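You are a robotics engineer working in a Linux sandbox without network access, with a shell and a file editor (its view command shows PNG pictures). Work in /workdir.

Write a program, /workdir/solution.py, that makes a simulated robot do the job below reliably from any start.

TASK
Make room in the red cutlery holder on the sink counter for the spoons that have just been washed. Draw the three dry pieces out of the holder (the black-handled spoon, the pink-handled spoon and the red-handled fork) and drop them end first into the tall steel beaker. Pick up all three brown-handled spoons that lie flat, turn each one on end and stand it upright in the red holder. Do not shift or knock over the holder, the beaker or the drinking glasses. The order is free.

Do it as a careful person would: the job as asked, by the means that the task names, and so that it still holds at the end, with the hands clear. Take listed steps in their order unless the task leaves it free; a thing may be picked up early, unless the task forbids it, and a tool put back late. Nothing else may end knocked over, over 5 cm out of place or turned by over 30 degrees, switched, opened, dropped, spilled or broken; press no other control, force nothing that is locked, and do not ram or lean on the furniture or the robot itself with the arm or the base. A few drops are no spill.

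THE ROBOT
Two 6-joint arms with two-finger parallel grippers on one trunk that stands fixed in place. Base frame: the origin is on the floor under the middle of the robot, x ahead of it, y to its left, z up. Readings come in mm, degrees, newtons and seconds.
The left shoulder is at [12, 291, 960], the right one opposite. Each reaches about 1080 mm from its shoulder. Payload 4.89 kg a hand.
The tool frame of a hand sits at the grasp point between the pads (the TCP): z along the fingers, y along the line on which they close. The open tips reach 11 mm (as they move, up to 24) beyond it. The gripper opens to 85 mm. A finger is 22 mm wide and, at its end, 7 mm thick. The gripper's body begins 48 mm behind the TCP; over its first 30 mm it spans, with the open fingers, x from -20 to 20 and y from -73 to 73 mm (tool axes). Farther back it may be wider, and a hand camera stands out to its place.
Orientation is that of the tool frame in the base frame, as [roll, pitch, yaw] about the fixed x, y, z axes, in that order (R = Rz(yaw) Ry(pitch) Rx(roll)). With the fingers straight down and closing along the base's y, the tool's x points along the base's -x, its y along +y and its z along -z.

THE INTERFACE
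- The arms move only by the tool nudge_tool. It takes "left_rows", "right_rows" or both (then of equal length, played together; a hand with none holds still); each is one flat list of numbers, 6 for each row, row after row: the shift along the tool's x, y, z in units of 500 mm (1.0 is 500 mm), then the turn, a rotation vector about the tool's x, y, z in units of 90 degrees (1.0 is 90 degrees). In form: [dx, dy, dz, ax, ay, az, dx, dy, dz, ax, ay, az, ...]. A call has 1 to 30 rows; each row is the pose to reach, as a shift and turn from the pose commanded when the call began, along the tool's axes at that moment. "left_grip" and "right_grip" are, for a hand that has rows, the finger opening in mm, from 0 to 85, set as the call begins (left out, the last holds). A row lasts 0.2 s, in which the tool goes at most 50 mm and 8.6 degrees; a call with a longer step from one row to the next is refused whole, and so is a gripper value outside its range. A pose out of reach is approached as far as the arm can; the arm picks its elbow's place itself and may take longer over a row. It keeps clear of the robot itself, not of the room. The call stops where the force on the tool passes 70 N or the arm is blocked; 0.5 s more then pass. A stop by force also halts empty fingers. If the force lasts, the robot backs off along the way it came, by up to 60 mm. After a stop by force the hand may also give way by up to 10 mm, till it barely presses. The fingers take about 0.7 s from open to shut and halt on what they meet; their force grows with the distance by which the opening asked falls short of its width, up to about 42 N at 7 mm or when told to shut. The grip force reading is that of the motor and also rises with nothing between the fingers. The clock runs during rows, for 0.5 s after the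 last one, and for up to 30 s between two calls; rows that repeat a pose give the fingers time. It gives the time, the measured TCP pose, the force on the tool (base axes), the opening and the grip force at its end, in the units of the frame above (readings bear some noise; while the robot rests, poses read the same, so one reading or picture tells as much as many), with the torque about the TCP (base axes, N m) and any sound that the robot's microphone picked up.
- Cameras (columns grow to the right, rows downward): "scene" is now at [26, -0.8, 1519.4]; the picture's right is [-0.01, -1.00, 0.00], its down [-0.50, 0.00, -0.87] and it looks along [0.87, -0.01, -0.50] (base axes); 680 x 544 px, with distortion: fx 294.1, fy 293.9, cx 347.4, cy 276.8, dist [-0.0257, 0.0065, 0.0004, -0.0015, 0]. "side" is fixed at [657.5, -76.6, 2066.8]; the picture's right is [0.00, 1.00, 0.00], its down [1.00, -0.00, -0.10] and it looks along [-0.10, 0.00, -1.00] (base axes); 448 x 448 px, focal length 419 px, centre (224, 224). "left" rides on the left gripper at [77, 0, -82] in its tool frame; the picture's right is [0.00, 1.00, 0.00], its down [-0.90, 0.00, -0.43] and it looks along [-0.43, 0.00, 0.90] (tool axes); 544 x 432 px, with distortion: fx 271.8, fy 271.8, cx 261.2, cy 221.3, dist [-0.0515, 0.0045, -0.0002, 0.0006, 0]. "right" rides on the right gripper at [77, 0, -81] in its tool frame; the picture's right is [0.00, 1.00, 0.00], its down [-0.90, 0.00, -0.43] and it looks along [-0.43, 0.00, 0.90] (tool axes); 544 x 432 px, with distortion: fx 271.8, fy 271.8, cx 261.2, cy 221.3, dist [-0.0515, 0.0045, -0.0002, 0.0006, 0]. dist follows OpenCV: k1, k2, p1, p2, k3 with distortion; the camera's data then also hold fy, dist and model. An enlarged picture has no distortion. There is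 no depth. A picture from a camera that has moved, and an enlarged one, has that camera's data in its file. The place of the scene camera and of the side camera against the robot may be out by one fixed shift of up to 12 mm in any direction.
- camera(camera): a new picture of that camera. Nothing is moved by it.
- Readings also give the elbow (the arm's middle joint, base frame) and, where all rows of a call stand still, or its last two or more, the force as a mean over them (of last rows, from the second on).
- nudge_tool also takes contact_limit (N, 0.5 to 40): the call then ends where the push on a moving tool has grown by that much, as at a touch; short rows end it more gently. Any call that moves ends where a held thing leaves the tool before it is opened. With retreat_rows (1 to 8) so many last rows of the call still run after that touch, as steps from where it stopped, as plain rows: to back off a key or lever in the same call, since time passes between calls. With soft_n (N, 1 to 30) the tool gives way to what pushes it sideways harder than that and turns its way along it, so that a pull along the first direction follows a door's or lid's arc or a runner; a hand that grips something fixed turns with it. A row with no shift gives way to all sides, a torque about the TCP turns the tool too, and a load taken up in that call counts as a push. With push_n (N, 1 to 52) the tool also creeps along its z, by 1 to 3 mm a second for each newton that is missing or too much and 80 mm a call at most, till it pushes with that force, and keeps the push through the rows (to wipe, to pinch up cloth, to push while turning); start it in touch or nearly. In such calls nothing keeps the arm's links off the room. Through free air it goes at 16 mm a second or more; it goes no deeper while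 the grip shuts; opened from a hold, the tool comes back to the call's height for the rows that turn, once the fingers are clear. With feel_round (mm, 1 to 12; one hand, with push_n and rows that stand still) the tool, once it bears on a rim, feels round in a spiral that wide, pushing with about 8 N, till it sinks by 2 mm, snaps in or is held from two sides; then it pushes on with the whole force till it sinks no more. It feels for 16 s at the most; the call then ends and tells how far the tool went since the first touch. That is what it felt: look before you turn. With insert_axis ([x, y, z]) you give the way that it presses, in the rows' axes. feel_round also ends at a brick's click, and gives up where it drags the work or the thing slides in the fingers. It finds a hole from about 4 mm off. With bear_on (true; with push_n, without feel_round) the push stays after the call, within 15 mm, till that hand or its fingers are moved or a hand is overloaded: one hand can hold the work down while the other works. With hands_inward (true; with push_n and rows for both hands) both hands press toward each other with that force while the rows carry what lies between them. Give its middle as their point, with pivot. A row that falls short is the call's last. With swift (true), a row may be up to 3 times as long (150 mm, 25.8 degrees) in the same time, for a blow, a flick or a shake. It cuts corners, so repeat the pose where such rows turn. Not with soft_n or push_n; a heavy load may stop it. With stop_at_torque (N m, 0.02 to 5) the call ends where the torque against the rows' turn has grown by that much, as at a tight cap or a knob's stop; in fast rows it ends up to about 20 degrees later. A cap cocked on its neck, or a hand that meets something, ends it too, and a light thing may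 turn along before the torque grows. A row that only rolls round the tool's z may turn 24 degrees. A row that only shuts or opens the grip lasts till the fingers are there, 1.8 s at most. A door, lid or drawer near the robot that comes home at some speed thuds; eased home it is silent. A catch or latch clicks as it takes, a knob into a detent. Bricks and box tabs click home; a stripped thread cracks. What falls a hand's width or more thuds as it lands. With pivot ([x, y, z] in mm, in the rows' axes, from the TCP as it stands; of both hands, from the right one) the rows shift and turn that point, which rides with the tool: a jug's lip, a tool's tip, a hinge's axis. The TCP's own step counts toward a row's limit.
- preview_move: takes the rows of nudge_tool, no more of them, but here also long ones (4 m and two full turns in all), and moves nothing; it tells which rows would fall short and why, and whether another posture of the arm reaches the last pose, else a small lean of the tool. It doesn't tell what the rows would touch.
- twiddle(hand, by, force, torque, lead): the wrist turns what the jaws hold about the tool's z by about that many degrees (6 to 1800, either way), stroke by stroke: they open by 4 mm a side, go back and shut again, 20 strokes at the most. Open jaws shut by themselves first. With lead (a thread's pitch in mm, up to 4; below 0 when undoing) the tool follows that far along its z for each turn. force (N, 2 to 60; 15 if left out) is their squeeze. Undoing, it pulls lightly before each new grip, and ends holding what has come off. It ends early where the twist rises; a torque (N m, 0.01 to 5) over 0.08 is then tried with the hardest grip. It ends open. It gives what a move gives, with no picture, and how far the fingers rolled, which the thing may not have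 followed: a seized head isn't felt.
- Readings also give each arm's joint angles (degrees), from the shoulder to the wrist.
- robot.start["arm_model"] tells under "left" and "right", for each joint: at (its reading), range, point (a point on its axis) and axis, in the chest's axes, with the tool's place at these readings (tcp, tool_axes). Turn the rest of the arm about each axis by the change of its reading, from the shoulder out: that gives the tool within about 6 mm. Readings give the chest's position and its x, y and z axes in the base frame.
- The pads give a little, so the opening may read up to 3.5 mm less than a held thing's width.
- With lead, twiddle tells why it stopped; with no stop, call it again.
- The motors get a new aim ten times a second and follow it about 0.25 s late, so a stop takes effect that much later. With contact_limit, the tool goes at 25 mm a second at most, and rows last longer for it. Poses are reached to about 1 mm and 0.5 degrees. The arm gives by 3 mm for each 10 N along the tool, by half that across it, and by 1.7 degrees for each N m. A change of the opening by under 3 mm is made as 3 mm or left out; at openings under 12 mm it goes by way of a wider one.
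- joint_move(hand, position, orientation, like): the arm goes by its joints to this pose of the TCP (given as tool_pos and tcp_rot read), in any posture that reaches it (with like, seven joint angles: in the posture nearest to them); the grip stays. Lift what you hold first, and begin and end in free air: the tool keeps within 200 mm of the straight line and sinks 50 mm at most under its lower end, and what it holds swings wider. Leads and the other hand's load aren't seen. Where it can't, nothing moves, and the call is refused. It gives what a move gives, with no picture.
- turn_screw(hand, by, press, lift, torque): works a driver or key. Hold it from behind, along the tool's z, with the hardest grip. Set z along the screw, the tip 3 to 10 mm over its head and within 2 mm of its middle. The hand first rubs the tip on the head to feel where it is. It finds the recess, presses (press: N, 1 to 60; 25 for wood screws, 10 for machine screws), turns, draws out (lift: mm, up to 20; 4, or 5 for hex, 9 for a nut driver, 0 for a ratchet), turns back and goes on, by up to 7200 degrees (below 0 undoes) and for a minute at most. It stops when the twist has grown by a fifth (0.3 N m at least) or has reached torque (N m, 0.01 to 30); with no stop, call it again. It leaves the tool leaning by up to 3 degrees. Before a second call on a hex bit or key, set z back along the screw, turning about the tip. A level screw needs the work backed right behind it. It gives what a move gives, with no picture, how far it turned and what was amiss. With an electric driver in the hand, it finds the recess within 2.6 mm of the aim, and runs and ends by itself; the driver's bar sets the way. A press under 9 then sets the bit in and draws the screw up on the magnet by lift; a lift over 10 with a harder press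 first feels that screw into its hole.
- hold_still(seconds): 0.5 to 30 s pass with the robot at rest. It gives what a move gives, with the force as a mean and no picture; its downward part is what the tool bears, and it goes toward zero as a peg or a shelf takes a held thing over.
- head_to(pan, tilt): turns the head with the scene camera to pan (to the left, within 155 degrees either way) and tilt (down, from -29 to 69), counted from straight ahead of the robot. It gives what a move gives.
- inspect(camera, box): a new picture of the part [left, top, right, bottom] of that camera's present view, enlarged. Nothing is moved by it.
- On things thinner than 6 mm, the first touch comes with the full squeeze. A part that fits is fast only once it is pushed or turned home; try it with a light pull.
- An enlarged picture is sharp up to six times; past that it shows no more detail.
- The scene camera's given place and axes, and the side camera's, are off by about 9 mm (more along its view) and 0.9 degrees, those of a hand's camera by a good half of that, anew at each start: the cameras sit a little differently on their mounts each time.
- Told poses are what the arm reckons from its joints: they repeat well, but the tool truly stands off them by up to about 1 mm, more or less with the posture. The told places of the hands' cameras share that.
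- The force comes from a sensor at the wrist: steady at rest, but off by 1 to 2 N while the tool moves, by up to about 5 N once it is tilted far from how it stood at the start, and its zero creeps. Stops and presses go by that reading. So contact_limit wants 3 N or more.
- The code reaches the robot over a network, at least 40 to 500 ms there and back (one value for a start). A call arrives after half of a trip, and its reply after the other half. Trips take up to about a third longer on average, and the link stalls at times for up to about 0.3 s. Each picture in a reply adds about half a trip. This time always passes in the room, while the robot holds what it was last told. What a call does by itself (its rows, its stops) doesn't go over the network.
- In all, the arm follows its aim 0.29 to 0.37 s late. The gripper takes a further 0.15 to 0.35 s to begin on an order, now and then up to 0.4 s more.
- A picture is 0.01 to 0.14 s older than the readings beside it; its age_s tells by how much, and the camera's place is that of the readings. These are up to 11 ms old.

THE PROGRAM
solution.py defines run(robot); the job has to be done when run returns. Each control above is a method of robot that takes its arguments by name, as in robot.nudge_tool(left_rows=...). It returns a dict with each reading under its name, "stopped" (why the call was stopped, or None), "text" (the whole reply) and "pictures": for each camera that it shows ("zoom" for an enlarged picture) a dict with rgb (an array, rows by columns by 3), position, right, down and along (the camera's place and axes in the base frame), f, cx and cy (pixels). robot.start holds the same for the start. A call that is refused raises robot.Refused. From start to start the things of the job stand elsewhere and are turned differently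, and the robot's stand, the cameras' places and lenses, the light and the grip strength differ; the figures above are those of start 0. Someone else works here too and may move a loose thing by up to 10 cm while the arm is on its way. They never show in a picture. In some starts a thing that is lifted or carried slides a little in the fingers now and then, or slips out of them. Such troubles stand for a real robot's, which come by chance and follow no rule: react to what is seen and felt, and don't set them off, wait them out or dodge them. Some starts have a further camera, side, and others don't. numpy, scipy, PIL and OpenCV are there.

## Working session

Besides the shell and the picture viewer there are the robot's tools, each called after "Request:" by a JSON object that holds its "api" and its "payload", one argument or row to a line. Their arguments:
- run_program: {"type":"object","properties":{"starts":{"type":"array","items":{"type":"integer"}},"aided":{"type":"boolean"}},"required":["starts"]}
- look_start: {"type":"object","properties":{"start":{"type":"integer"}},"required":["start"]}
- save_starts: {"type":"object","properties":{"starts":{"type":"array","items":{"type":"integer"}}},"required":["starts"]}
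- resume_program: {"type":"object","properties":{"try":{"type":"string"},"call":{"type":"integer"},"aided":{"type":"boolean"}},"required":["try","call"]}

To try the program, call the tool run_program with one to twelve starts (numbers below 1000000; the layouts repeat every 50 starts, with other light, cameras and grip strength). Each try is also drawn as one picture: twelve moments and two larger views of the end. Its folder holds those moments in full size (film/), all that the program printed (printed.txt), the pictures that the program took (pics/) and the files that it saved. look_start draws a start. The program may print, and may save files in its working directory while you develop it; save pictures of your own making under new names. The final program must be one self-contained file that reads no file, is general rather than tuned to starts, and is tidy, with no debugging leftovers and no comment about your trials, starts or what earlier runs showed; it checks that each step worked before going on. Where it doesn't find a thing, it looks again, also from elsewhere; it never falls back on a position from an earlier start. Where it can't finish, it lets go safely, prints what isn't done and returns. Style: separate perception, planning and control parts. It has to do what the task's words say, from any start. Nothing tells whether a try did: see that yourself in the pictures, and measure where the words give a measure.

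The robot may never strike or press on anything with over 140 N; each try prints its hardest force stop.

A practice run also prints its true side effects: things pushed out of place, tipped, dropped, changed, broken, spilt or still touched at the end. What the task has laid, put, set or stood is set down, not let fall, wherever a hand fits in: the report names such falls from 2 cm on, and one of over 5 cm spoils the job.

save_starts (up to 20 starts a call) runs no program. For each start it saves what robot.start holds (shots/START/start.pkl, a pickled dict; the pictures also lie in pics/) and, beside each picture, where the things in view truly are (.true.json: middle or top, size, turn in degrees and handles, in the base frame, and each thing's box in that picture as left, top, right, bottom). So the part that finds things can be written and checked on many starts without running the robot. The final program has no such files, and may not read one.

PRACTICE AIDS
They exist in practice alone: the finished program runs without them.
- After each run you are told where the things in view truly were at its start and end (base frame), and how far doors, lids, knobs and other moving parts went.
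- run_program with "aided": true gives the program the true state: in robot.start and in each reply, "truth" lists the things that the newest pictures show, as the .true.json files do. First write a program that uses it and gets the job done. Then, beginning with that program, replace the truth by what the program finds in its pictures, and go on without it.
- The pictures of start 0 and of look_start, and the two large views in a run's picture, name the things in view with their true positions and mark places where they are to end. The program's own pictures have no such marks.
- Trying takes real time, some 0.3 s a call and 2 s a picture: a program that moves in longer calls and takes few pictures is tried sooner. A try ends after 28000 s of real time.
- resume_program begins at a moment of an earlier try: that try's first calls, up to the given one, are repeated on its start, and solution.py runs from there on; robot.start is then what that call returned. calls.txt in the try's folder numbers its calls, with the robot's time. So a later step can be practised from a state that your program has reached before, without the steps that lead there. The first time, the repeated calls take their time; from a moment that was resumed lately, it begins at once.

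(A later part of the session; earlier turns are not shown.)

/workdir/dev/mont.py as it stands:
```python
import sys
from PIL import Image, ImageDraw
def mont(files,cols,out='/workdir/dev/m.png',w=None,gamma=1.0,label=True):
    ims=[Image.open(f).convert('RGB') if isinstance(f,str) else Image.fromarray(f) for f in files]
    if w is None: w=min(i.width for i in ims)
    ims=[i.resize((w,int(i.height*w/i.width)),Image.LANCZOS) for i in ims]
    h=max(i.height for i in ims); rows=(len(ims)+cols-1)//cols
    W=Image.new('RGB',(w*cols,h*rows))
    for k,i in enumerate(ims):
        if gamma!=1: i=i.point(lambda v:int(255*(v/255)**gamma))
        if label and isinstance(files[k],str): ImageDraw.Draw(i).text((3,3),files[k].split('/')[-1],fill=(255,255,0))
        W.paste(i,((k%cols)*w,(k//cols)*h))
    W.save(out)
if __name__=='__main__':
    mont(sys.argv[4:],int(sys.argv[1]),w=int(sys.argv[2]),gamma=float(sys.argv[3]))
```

View /workdir/runs/008_start0/film.png

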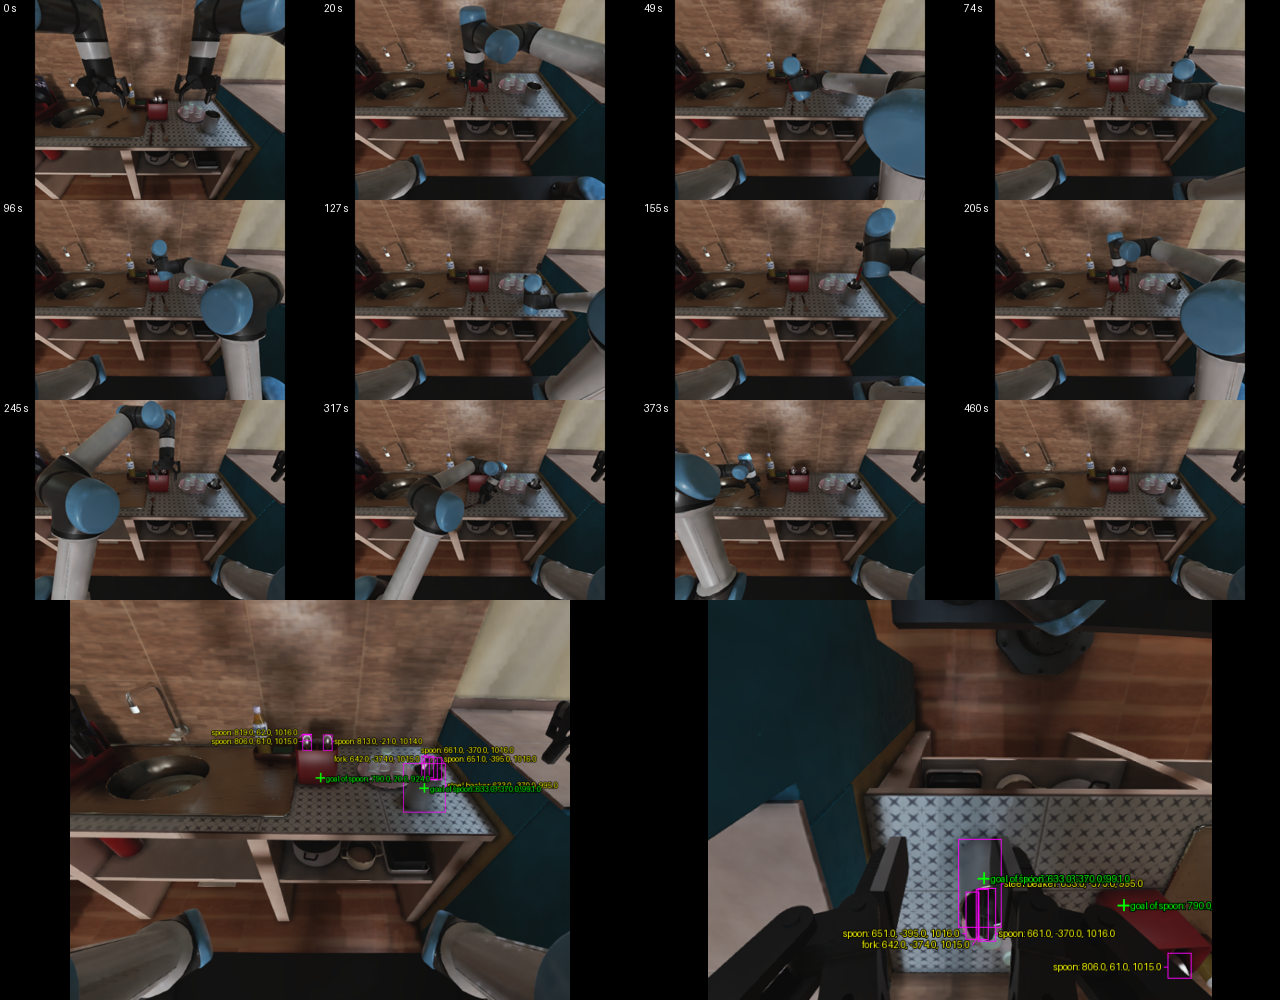

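```bash
cd /workdir && cut -c1-170 runs/008_start0/trace.txt | head -120
```

```text
     T spoo(791,1,1011 y-1 t67 f924) stee(633,-370,995 y-99 t0 f920) fork(823,3,1016 y0 t83 f924) spoo(804,39,1013 y16 t71 f924) spoo(721,349,927 y-39 t0 f923) spoo(580,6
   #1 t2.4 l [ 350.   440.  1310.6 -180.     0.    -0. ] o 85.1 F [0.1, -0.1, -0.1] q7 -31.5  
   #2 t5.1 r [ 349.5 -440.  1309.9  179.9   -0.3   -0.1] o 85.1 F [0.0, 0.1, 0.5] q7 -31.6  
> survey
   find_holder [ 790.   20. 1085.] y0.0 
   find_beaker [ 633. -370. 1070.] 
   find_tray [ 830. -285.  940.] 
   find_lying spoonB[721. 349. 927.] y-39 e0 s1.00; spoonB[580.  60. 924.] y0 e0 s1.00; spoonB[607. -29. 924.] y-168 e0 s1.00 
   #7 t12.2 r [ 520.1 -270.4 1259.2 -179.9    0.5   25. ] o 85.1 F [0.6, -1.5, 0.2] q7 1.7  
   #9 t15.8 r [ 519.6   30.  1185.4 -179.9    0.1   25. ] o 85.1 F [1.0, -0.9, 0.4] q7 25.6  
     T cutl(790,20,1002 y-90 t0 f920)
   #11 t19.9 r [ 450.8   21.1 1185.6  179.9   -0.2  -10. ] o 85.1 F [-0.7, 0.0, 0.5] q7 37.4  
   #13 t24.4 r [ 559.7   -0.1 1194.4 -105.     0.    24.7] o 85.1 F [0.2, 0.1, 0.5] q7 -38.2  
   #15 t29.0 r [ 520.2  -39.5 1230.6  -25.2   -0.    51.8] o 85.1 F [-1.5, 0.9, 2.5] q7 -121.9  
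   calibrate [ 1.7  2.4  4.  -0.2  0.   0.1]; 920.7354632457262 
   #17 t42.4 r [ 582.7 -341.1 1182.5  -29.9   -0.2   25.1] o 85.1 F [-0.1, 0.8, 0.9] q7 -153.0  
     T glas(830,-285,930 y-90 t0 f920)
   find_beaker [ 633. -370. 1070.] 
> draw right
   #19 t46.3 r [ 641.3  -17.4 1086.    -0.2   -0.2   55.9] o 85.1 F [-2.2, 0.2, 3.0] q7 -160.1  
   find_holder [ 790.   20. 1085.] y0.0 
   #21 t48.9 r [ 680.8   38.6 1135.9    0.1    0.2   56.1] o 85.1 F [-2.3, 0.3, 2.6] q7 -158.6  
   find_holder [ 790.   20. 1085.] y0.0 
   find_standing spoonB[ 791.    1. 1011.] y-1 e67 s1.00; forkB[ 823.    3. 1016.] y0 e83 s1.00; spoonB[ 804.   39. 1013.] y16 e71 s1.00 
   #23 t51.7 r [ 792.3    1.2 1151.8   -1.    -0.1   52. ] o 38.9 F [-1.9, 0.6, 2.7] q7 -162.1  
   #25 t55.9 r [ 812.7    0.8 1110.    -1.    -0.1   52.1] o 38.9 F [-2.3, 1.0, 2.8] q7 -162.7  
   #26 t57.8 r [ 812.7    0.8 1109.9   -0.9   -0.1   52.1] o 29.9 F [-2.0, 0.7, 3.2] q7 -162.7  
   #27 t61.7 r [ 768.2  -18.8 1308.9  -11.3   -0.2   75. ] o 29.7 F [-2.5, 0.3, 3.9] q7 -166.8  
> put_in_beaker right
     T spoo(789,-23,1208 y160 t92 f1115)
   find_held spoonB[ 789.   -23.2 1208. ] y163 e88 s1.00 was spoonB[ 786.3  -22.7 1209.4] y46 e90 s1.00
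   #29 t65.8 r [ 614.3 -359.9 1309.7  -29.7    0.1   73.3] o 29.7 F [-1.8, 0.2, 3.8] q7 -168.0  
     T spoo(630,-368,1208 y143 t90 f1115)
   find_held spoonB[ 629.7 -368.5 1208. ] y-42 e89 s1.00 was spoonB[ 630.2 -368.8 1208.2] y-63 e90 s1.00
     T spoo(630,-368,1208 y142 t90 f1115)
   find_beaker [ 633. -370. 1070.] 
> lower right
   #32 t68.6 r [ 614.6 -358.2 1311.5  -30.2   -0.1   74. ] o 29.7 F [-1.5, 0.6, 3.8] q7 -168.2  
     T spoo(631,-368,1210 y136 t91 f1117)
   #34 t74.2 r [ 622.9 -371.8 1220.1  -30.1    0.2   71.5] o 29.7 F [-1.9, 0.6, 3.8] q7 -167.5  
   #35 t78.9 r [ 632.3 -385.7 1134.3  -30.2   -0.1   70. ] o 29.7 F [-1.6, 0.7, 3.9] q7 -167.9  
   #36 t81.6 r [ 631.9 -385.8 1119.4  -29.6    0.    70.2] o 29.7 F [-2.0, 0.8, 6.5] q7 -168.2  
     T spoo(643,-392,1017 y-27 t87 f924)
   #38 t84.0 r [ 631.8 -385.7 1118.4  -29.6   -0.2   69.7] o 39.6 F [-1.4, 0.5, 4.3] q7 -168.2  
   #39 t85.9 r [ 601.3 -369.  1173.4  -29.7   -0.2   69.8] o 39.6 F [-1.6, 0.7, 3.8] q7 -166.8  
     T spoo(650,-395,1016 y-27 t82 f924)
> draw right
   #41 t90.6 r [ 640.9  -17.2 1087.4   -0.1    0.3   56.1] o 39.6 F [-2.3, 0.3, 3.0] q7 -160.0  
   find_holder [ 790.   20. 1085.] y0.0 
   #43 t93.2 r [ 681.2   38.9 1136.1   -0.1   -0.2   56. ] o 39.6 F [-1.9, 0.2, 3.2] q7 -158.5  
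   find_holder [ 790.   20. 1085.] y0.0 
   find_standing forkB[ 823.    3. 1016.] y0 e83 s1.00; spoonB[ 804.   39. 1013.] y16 e71 s1.00 
   #45 t96.2 r [ 797.6   41.2 1151.8    9.     0.1   51.8] o 39.6 F [-2.6, 0.2, 2.9] q7 -168.5  
   #47 t100.3 r [ 818.9   44.4 1109.8    9.     0.2   52. ] o 39.6 F [-2.4, 0.5, 3.5] q7 -168.9  
   #48 t102.2 r [ 818.9   44.4 1109.7    9.4   -0.2   52.3] o 29.9 F [-1.7, 0.4, 3.3] q7 -169.5  
   #49 t106.2 r [ 768.4   62.6 1306.    -1.2    0.2   70.9] o 29.9 F [-2.2, 0.3, 3.5] q7 -166.7  
> put_in_beaker right
     T spoo(785,62,1207 y15 t90 f1115)
   find_held spoonB[ 785.    62.6 1207. ] y-104 e90 s1.00 was spoonB[ 784.5   62.6 1209.4] y-41 e90 s1.00
   #51 t110.9 r [ 616.8 -360.4 1309.1  -30.     0.    70.9] o 29.9 F [-2.1, 0.3, 3.6] q7 -166.5  
     T spoo(631,-369,1211 y32 t90 f1118)
   find_held spoonB[ 631.2 -368.7 1211. ] y-175 e90 s1.00 was spoonB[ 631.2 -368.7 1210.1] y-178 e90 s1.00
   find_beaker [ 633. -370. 1070.] 
> lower right
   #54 t113.7 r [ 614.7 -359.5 1308.   -30.     0.    70.9] o 29.9 F [-1.8, 0.1, 3.7] q7 -166.4  
     T spoo(630,-368,1209 y32 t90 f1117)
   #56 t119.2 r [ 632.1 -361.1 1216.9  -29.9   -0.3   68.8] o 29.9 F [-2.1, 0.4, 3.7] q7 -165.7  
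   #57 t124.0 r [ 647.4 -362.4 1130.2  -30.    -0.1   67. ] o 29.9 F [-2.0, 0.3, 3.4] q7 -164.9  
   #58 t126.7 r [ 647.1 -361.7 1116.2  -29.9    0.4   66.9] o 29.9 F [-1.8, 0.3, 6.5] q7 -164.4  
     T spoo(656,-366,1017 y-32 t86 f924)
   #60 t129.0 r [ 647.1 -361.7 1115.2  -29.9    0.1   66.4] o 39.6 F [-2.1, 0.5, 3.7] q7 -164.4  
   #61 t130.9 r [ 617.3 -344.4 1170.5  -29.9    0.1   66.4] o 39.6 F [-1.8, 0.5, 3.3] q7 -162.7  
     T spoo(650,-395,1016 y-28 t81 f924) spoo(661,-369,1016 y-31 t82 f924)
> draw right
   #63 t134.6 r [ 640.5  -16.6 1086.1   -0.2    0.    56. ] o 39.6 F [-1.8, 0.6, 3.3] q7 -160.1  
   find_holder [ 790.   20. 1085.] y0.0 
   #65 t137.1 r [ 681.1   38.  1135.8    0.1   -0.1   56.2] o 39.6 F [-2.6, 0.4, 2.9] q7 -158.9  
   find_holder [ 790.   20. 1085.] y0.0 
   find_standing forkB[ 823.    3. 1016.] y0 e83 s1.00 
   #67 t140.8 r [ 799.     4.1 1151.6   -0.1    0.2   52.3] o 27.6 F [-2.5, 0.3, 3.2] q7 -162.8  
   #69 t145.0 r [ 821.8    3.3 1109.9   -0.1   -0.2   51.8] o 27.6 F [-1.9, 0.4, 2.9] q7 -163.5  
   #70 t146.9 r [ 821.7    3.2 1109.9   -0.    -0.2   51.8] o 19.6 F [-2.3, 0.2, 3.1] q7 -163.5  
   #71 t150.8 r [ 773.   -20.3 1302.2   -9.7    0.3   58.7] o 19.6 F [-2.2, 0.9, 2.8] q7 -157.3  
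> put_in_beaker right
     T fork(786,-22,1210 y-53 t89 f1117)
   find_held forkB[ 786.   -22.1 1210. ] y-145 e90 s1.00 was forkB[ 785.5  -22.  1209.1] y-79 e90 s1.00
   #73 t155.2 r [ 617.1 -360.7 1303.   -30.1   -0.2   58.4] o 19.6 F [-1.6, 0.9, 2.8] q7 -160.4  
     T fork(628,-367,1207 y-14 t89 f1115)
   find_held forkB[ 627.9 -367.2 1207. ] y42 e90 s1.00 was forkB[ 627.9 -367.2 1210.7] y47 e90 s1.00
   find_beaker [ 633. -370. 1070.] 
> lower right
   #76 t158.0 r [ 618.3 -362.3 1304.9  -30.2   -0.1   58.4] o 19.6 F [-2.0, 1.0, 2.5] q7 -160.4  
     T fork(629,-368,1209 y-14 t89 f1117)
   #78 t163.3 r [ 622.2 -363.7 1217.2  -30.1    0.1   56.7] o 19.6 F [-1.9, 0.7, 2.7] q7 -159.9  
   #79 t168.0 r [ 625.2 -365.  1127.6  -30.1   -0.    54.5] o 19.6 F [-1.6, 0.7, 2.7] q7 -159.4  
   #80 t170.7 r [ 624.8 -365.2 1113.   -30.1   -0.    54.5] o 19.6 F [-1.8, 1.0, 2.3] q7 -159.4  
     T fork(630,-368,1017 y-29 t85 f924)
   #82 t173.1 r [ 624.8 -365.3 1113.   -29.6    0.    54.5] o 29.2 F [-2.1, 1.0, 2.9] q7 -159.9  
   #83 t175.0 r [ 594.3 -348.  1168.1  -29.6    0.    54.5] o 29.2 F [-2.1, 0.5, 2.7] q7 -157.8  
     T spoo(651,-395,1016 y-30 t81 f924) fork(642,-374,1015 y-26 t77 f924) spoo(661,-370,1016 y-31 t81 f924)
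> pick right spoonB[607. -29. 924.] y-168 e0 s1.00
   #85 t179.9 r [ 550.6  -29.8 1035.6   -0.3    0.3   24.9] o 84.9 F [-1.8, 0.3, 1.3] q7 -151.0  
   find_lying spoonB[721. 349. 927.] y-39 e0 s1.00; spoonB[580.  60. 924.] y0 e0 s1.00; spoonB[607. -29. 924.] y-168 e0 s1.00 
   #87 t182.5 r [ 550.7  -29.8 1035.5   -0.3    0.2   24.9] o 46.0 F [-1.6, 0.6, 1.6] q7 -151.0  
   #88 t186.5 r [ 541.1  -37.6 1012.5  -84.     0.    -3.4] o 46.0 F [-0.5, -0.4, 0.3] q7 -71.4  
   #89 t190.2 r [ 532.8  -45.   990.1 -168.     0.   -32.1] o 46.0 F [-2.0, 0.6, 1.9] q7 14.7  
   find_lying spoonB[721. 349. 927.] y-39 e0 s1.00; spoonB[580.  60. 924.] y0 e0 s1.00; spoonB[607. -29. 924.] y-168 e0 s1.00 
> lift right spoonB[607. -29. 924.] y-168 e0 s1.00
   #91 t192.3 r [ 531.7  -45.2  959.2 -168.     0.1  -32.1] o 46.0 F [-2.1, 0.6, 2.6] q7 14.7  
   #92 t195.2 r [ 532.   -44.4  944.5 -167.9    0.   -32.1] o 46.0 F [-1.2, 0.9, 3.1] q7 14.8 stopped in row 9 (right hand): the force on the tool changed by as much as w
   #93 t196.5 r [ 533.   -44.6  946.8 -168.     0.1  -32.1] o 46.0 F [-2.0, 0.4, 1.7] q7 14.7  
   #94 t198.4 r [ 532.9  -44.6  946.8 -168.2    0.1  -31.8] o 29.7 F [-2.3, 0.2, 1.7] q7 15.0  
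   #95 t200.2 r [ 531.8  -45.2  989.4 -168.3    0.1  -31.7] o 29.7 F [-1.5, -0.1, 1.7] q7 15.0  
> stand_in_holder right
   #96 t204.7 r [ 590.4  -15.  1092.   -90.1    0.4    8.8] o 29.7 F [-0.8, 0.0, 0.3] q7 -60.9  
   #97 t208.8 r [ 658.6   19.6 1116.1    0.1    0.    56. ] o 29.7 F [-2.6, 0.5, 2.9] q7 -158.9  
     T spoo(678,20,1039 y2 t88 f946)
   find_holder [ 790.   20. 1085.] y0.0 
   find_held spoonB[ 678.    19.6 1039. ] y0 e88 s1.00 was spoonB[ 677.9   19.6 1039.6] y0 e88 s1.00
> lower right
```

```bash
cd /workdir && ls runs/008_start0/pics | grep png | tr '\n' ' ' && cut -c1-150 runs/008_start0/trace.txt | sed -n 121,175p; python3 dev/mont.py 4 440 0.8 $(ls runs/008_start0/pics/*.png | sed -n 1,16p)
```

```text
000_left.png 000_right.png 000_scene.png 000_side.png 005_scene.png 006_zoom.png 007_zoom.png 010_right.png 012_right.png 015_right.png 017_right.png 020_right.png 023_right.png 025_zoom.png 028_zoom.png 030_right.png 036_zoom.png 038_zoom.png 039_right.png 042_right.png 048_right.png 051_right.png 054_zoom.png 056_zoom.png 059_right.png 064_zoom.png 067_zoom.png 068_right.png 070_right.png 076_right.png 079_right.png 082_zoom.png 084_zoom.png 086_right.png 091_zoom.png 094_zoom.png 095_right.png 097_right.png 102_right.png 105_right.png 108_right.png 113_right.png 122_zoom.png 123_zoom.png 125_right.png 130_right.png 134_right.png 138_left.png 141_left.png 143_left.png 145_left.png 147_left.png 150_left.png 153_left.png 167_left.png 171_left.png 182_zoom.png 183_zoom.png 185_left.png 190_left.png 193_left.png 195_left.png 198_left.png 211_left.png 216_left.png 226_zoom.png 227_zoom.png 229_left.png 233_left.png 237_left.png 239_zoom.png 241_zoom.png    #100 t213.2 r [ 763.1  -20.5 1285.7    0.     0.    58. ] o 29.7 F [-2.7, 0.7, 3.5] q7 -165.2  
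     T spoo(785,-21,1209 y28 t90 f1116)
   #102 t218.8 r [ 781.3  -21.  1193.2    0.1    0.    52.8] o 29.7 F [-2.8, 0.5, 2.9] q7 -164.1  
   #103 t223.5 r [ 798.6  -20.5 1105.9   -0.1   -0.1   48.2] o 29.7 F [-2.7, 0.7, 3.0] q7 -163.2  
   #104 t226.3 r [ 797.9  -20.7 1095.2    0.     0.    48.3] o 29.7 F [-2.0, 0.6, 3.7] q7 -163.2 stopped in row 8 (right hand): the force on the tool 
     T spoo(806,-21,1016 y1 t80 f924)
   #106 t228.4 r [ 797.9  -20.7 1095.2   -0.1   -0.1   48.2] o 40.5 F [-2.7, 0.5, 3.0] q7 -163.2  
   #107 t230.3 r [ 763.5  -20.8 1150.     0.    -0.1   48.2] o 40.5 F [-2.0, 0.3, 2.4] q7 -162.3  
     T spoo(813,-21,1014 y0 t75 f924)
   #109 t235.1 r [ 549.3 -239.  1233.2  -93.4   -0.2   22.9] o 40.5 F [-0.2, 0.3, 0.7] q7 -69.8  
   #110 t238.7 r [ 350.6 -440.3 1310.5 -179.8    0.    -0.3] o 40.5 F [-0.4, 0.1, 0.3] q7 -31.7  
   #111 t241.3 l [ 519.5  269.9 1258.7 -179.8   -0.1   25.1] o 85.1 F [-0.4, 0.5, 0.6] q7 1.6  
   #113 t244.9 l [ 518.8  -29.9 1185.4  179.8   -0.2   25. ] o 85.1 F [0.0, -0.2, 0.3] q7 25.7  
   #115 t248.1 l [ 451.1  -19.3 1184.7 -179.7    0.2   -9.9] o 85.1 F [0.5, -0.1, -1.0] q7 37.5  
   #117 t252.4 l [ 559.5   -1.3 1195.3  104.9   -0.3   24.8] o 85.1 F [-0.5, 0.3, -0.4] q7 -38.1  
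   #119 t257.1 l [ 520.5   40.2 1230.2   24.8    0.    51.9] o 85.1 F [0.6, -0.8, -0.4] q7 -122.7  
   calibrate [-0.6  4.2 10.9 -0.4  0.   0.2]; 921.3076324139108 
> pick left spoonB[580.  60. 924.] y0 e0 s1.00
   #121 t267.7 l [ 529.4   32.  1035.5   30.     0.1   25.3] o 85.1 F [0.0, -0.3, -0.3] q7 -116.4  
   find_lying spoonB[721. 349. 927.] y-39 e0 s1.00; spoonB[580.  60. 924.] y0 e0 s1.00 
   #123 t270.5 l [ 529.5   32.1 1035.6   30.     0.1   25. ] o 30.4 F [-0.2, 0.1, -0.3] q7 -116.4  
   #124 t276.3 l [ 564.    59.6  989.8 -180.    -0.3   -0.2] o 30.4 F [-0.2, -0.2, -0.1] q7 23.2  
   find_lying spoonB[721. 349. 927.] y-39 e0 s1.00; spoonB[580.  60. 924.] y0 e0 s1.00 
> lift left spoonB[580.  60. 924.] y0 e0 s1.00
   #126 t278.4 l [ 563.8   60.5  958.1 -180.     0.2    0.3] o 30.4 F [-0.2, -0.4, -0.2] q7 22.8  
   #127 t281.3 l [563.8  59.5 943.8 180.    0.2  -0.2] o 30.4 F [0.0, 0.4, 1.0] q7 23.0 stopped in row 9 (left hand): the force on the tool changed by
   #128 t282.6 l [ 564.1   60.5  944.8 -180.    -0.3   -0.2] o 30.4 F [0.0, 0.2, -0.2] q7 23.1  
   #129 t284.5 l [564.1  60.4 945.1 180.   -0.3   0.2] o 14.7 F [0.0, 0.1, 0.0] q7 23.0  
   #130 t286.3 l [563.9  60.  989.4 180.    0.1  -0. ] o 14.7 F [0.0, 0.0, -0.7] q7 23.0  
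   #131 t289.5 l [572.1  73.8 989.7 120.1   0.   -0. ] o 14.7 F [-0.3, -0.4, -0.2] q7 -38.4  
   #132 t291.0 l [571.8  73.6 958.3 120.1   0.   -0. ] o 14.7 F [0.3, 0.1, -0.2] q7 -38.4  
   #133 t293.9 l [571.8  73.9 945.1 120.1   0.    0.2] o 14.7 F [0.3, 0.6, 0.7] q7 -38.4 stopped in row 8 (left hand): the force on the tool changed b
   #134 t295.6 l [571.8  73.9 945.2 120.1   0.    0.1] o 23.7 F [0.0, 0.7, 0.0] q7 -38.4  
   #135 t297.1 l [572.5  74.  989.3 119.7  -0.1  -0.1] o 23.7 F [-0.3, 0.2, -0.6] q7 -38.7  
   #136 t300.2 l [ 608.9   10.1 1035.5  119.9   -0.    24.7] o 84.9 F [-0.9, 0.0, -0.5] q7 -28.0  
     T spoo(580,60,924 y-60 t0 f920)
   find_lying spoonB[721. 349. 927.] y-39 e0 s1.00; spoonB[580.  60. 924.] y-60 e0 s1.00 
   #138 t302.8 l [ 608.9   10.2 1035.6  119.9   -0.    24.7] o 46.0 F [-1.1, 0.2, -0.3] q7 -28.0  
   #139 t306.9 l [ 613.3    1.1 1012.  -146.4   -0.2   -4.8] o 46.0 F [-0.3, 0.2, 0.4] q7 61.0  
   #140 t310.6 l [618.1  -6.1 990.3 -60.4   0.1 -31.9] o 46.0 F [-1.2, -0.7, -0.9] q7 154.9  
   find_lying spoonB[721. 349. 927.] y-39 e0 s1.00; spoonB[580.  60. 924.] y-60 e0 s1.00 
> lift left spoonB[580.  60. 924.] y-60 e0 s1.00
   #142 t312.8 l [618.2  -5.9 959.  -59.7  -0.1 -32.1] o 46.0 F [-1.2, 0.1, -0.4] q7 155.3  
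   #143 t315.9 l [618.1  -5.8 944.7 -60.1   0.2 -32.1] o 46.0 F [-0.8, -0.1, 0.7] q7 155.2 stopped in row 9 (left hand): the force on the tool changed
   #144 t317.2 l [618.3  -6.8 946.7 -60.1   0.1 -32. ] o 46.0 F [-1.2, -0.3, -0.4] q7 155.3  
   #145 t319.2 l [618.2  -6.7 947.1 -60.1  -0.2 -32. ] o 29.7 F [-0.9, 0.0, -0.6] q7 155.1  
   #146 t320.9 l [618.4  -6.3 989.6 -60.1  -0.2 -31.9] o 29.7 F [-1.1, -0.2, -0.8] q7 155.0  
> stand_in_holder left
   #147 t325.9 l [ 585.8   -2.1 1085.7 -153.1   -0.3   -4.5] o 29.7 F [-0.2, 0.3, -0.6] q7 55.6  
   #148 t330.5 l [ 602.7   -4.3 1101.4   93.3   -0.2   28.6] o 29.7 F [-1.4, 0.1, -1.1] q7 -48.5  
   #149 t334.8 l [ 659.2   19.8 1116.    -0.1   -0.2   56. ] o 29.7 F [0.6, -0.5, -0.4] q7 -161.2  
     T spoo(685,20,1037 y177 t92 f945)
   find_holder [ 790.   20. 1085.] y0.0 
   find_held spoonB[ 685.    19.5 1037. ] y177 e87 s1.00 was spoonB[ 678.8   19.5 1038.4] y5 e88 s1.00
> lower left
```

View /workdir/dev/m.png

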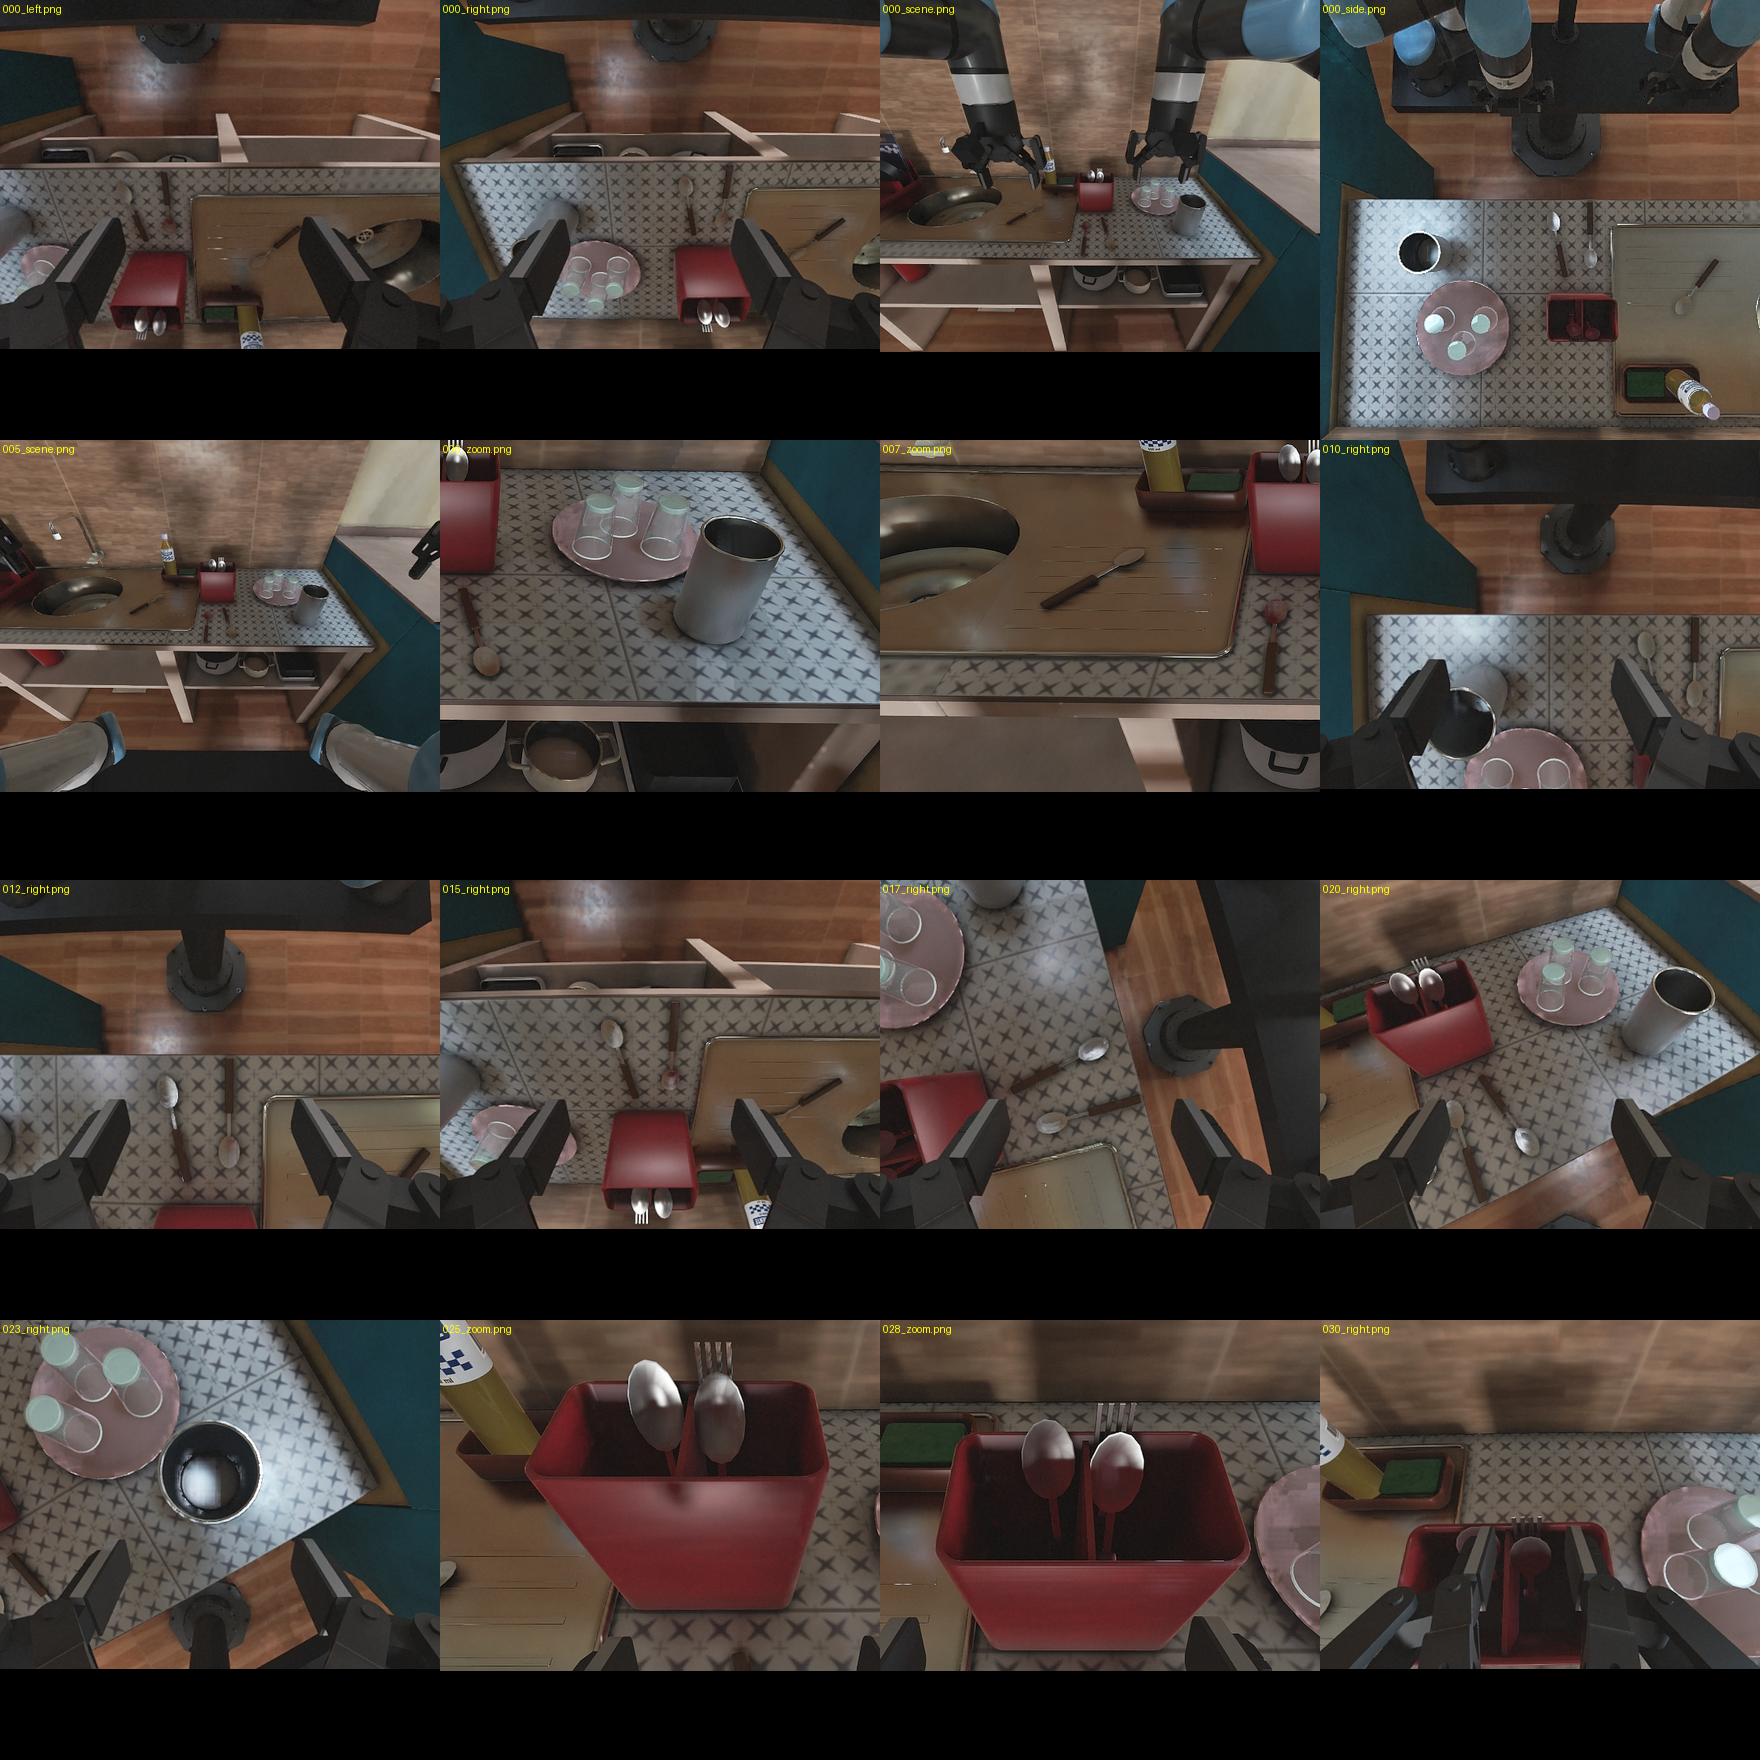

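```bash
cd /workdir && cat dev/mont.py; cd runs/008_start0/pics; python3 /workdir/dev/mont.py 4 440 0.7 036_zoom.png 038_zoom.png 039_right.png 051_right.png 091_zoom.png 105_right.png 108_right.png 113_right.png 122_zoom.png 123_zoom.png 125_right.png 153_left.png 183_zoom.png 229_left.png 239_zoom.png 241_zoom.png
```

```text
import sys
from PIL import Image, ImageDraw
def mont(files,cols,out='/workdir/dev/m.png',w=None,gamma=1.0,label=True):
    ims=[Image.open(f).convert('RGB') if isinstance(f,str) else Image.fromarray(f) for f in files]
    if w is None: w=min(i.width for i in ims)
    ims=[i.resize((w,int(i.height*w/i.width)),Image.LANCZOS) for i in ims]
    h=max(i.height for i in ims); rows=(len(ims)+cols-1)//cols
    W=Image.new('RGB',(w*cols,h*rows))
    for k,i in enumerate(ims):
        if gamma!=1: i=i.point(lambda v:int(255*(v/255)**gamma))
        if label and isinstance(files[k],str): ImageDraw.Draw(i).text((3,3),files[k].split('/')[-1],fill=(255,255,0))
        W.paste(i,((k%cols)*w,(k//cols)*h))
    W.save(out)
if __name__=='__main__':
    mont(sys.argv[4:],int(sys.argv[1]),w=int(sys.argv[2]),gamma=float(sys.argv[3]))
```

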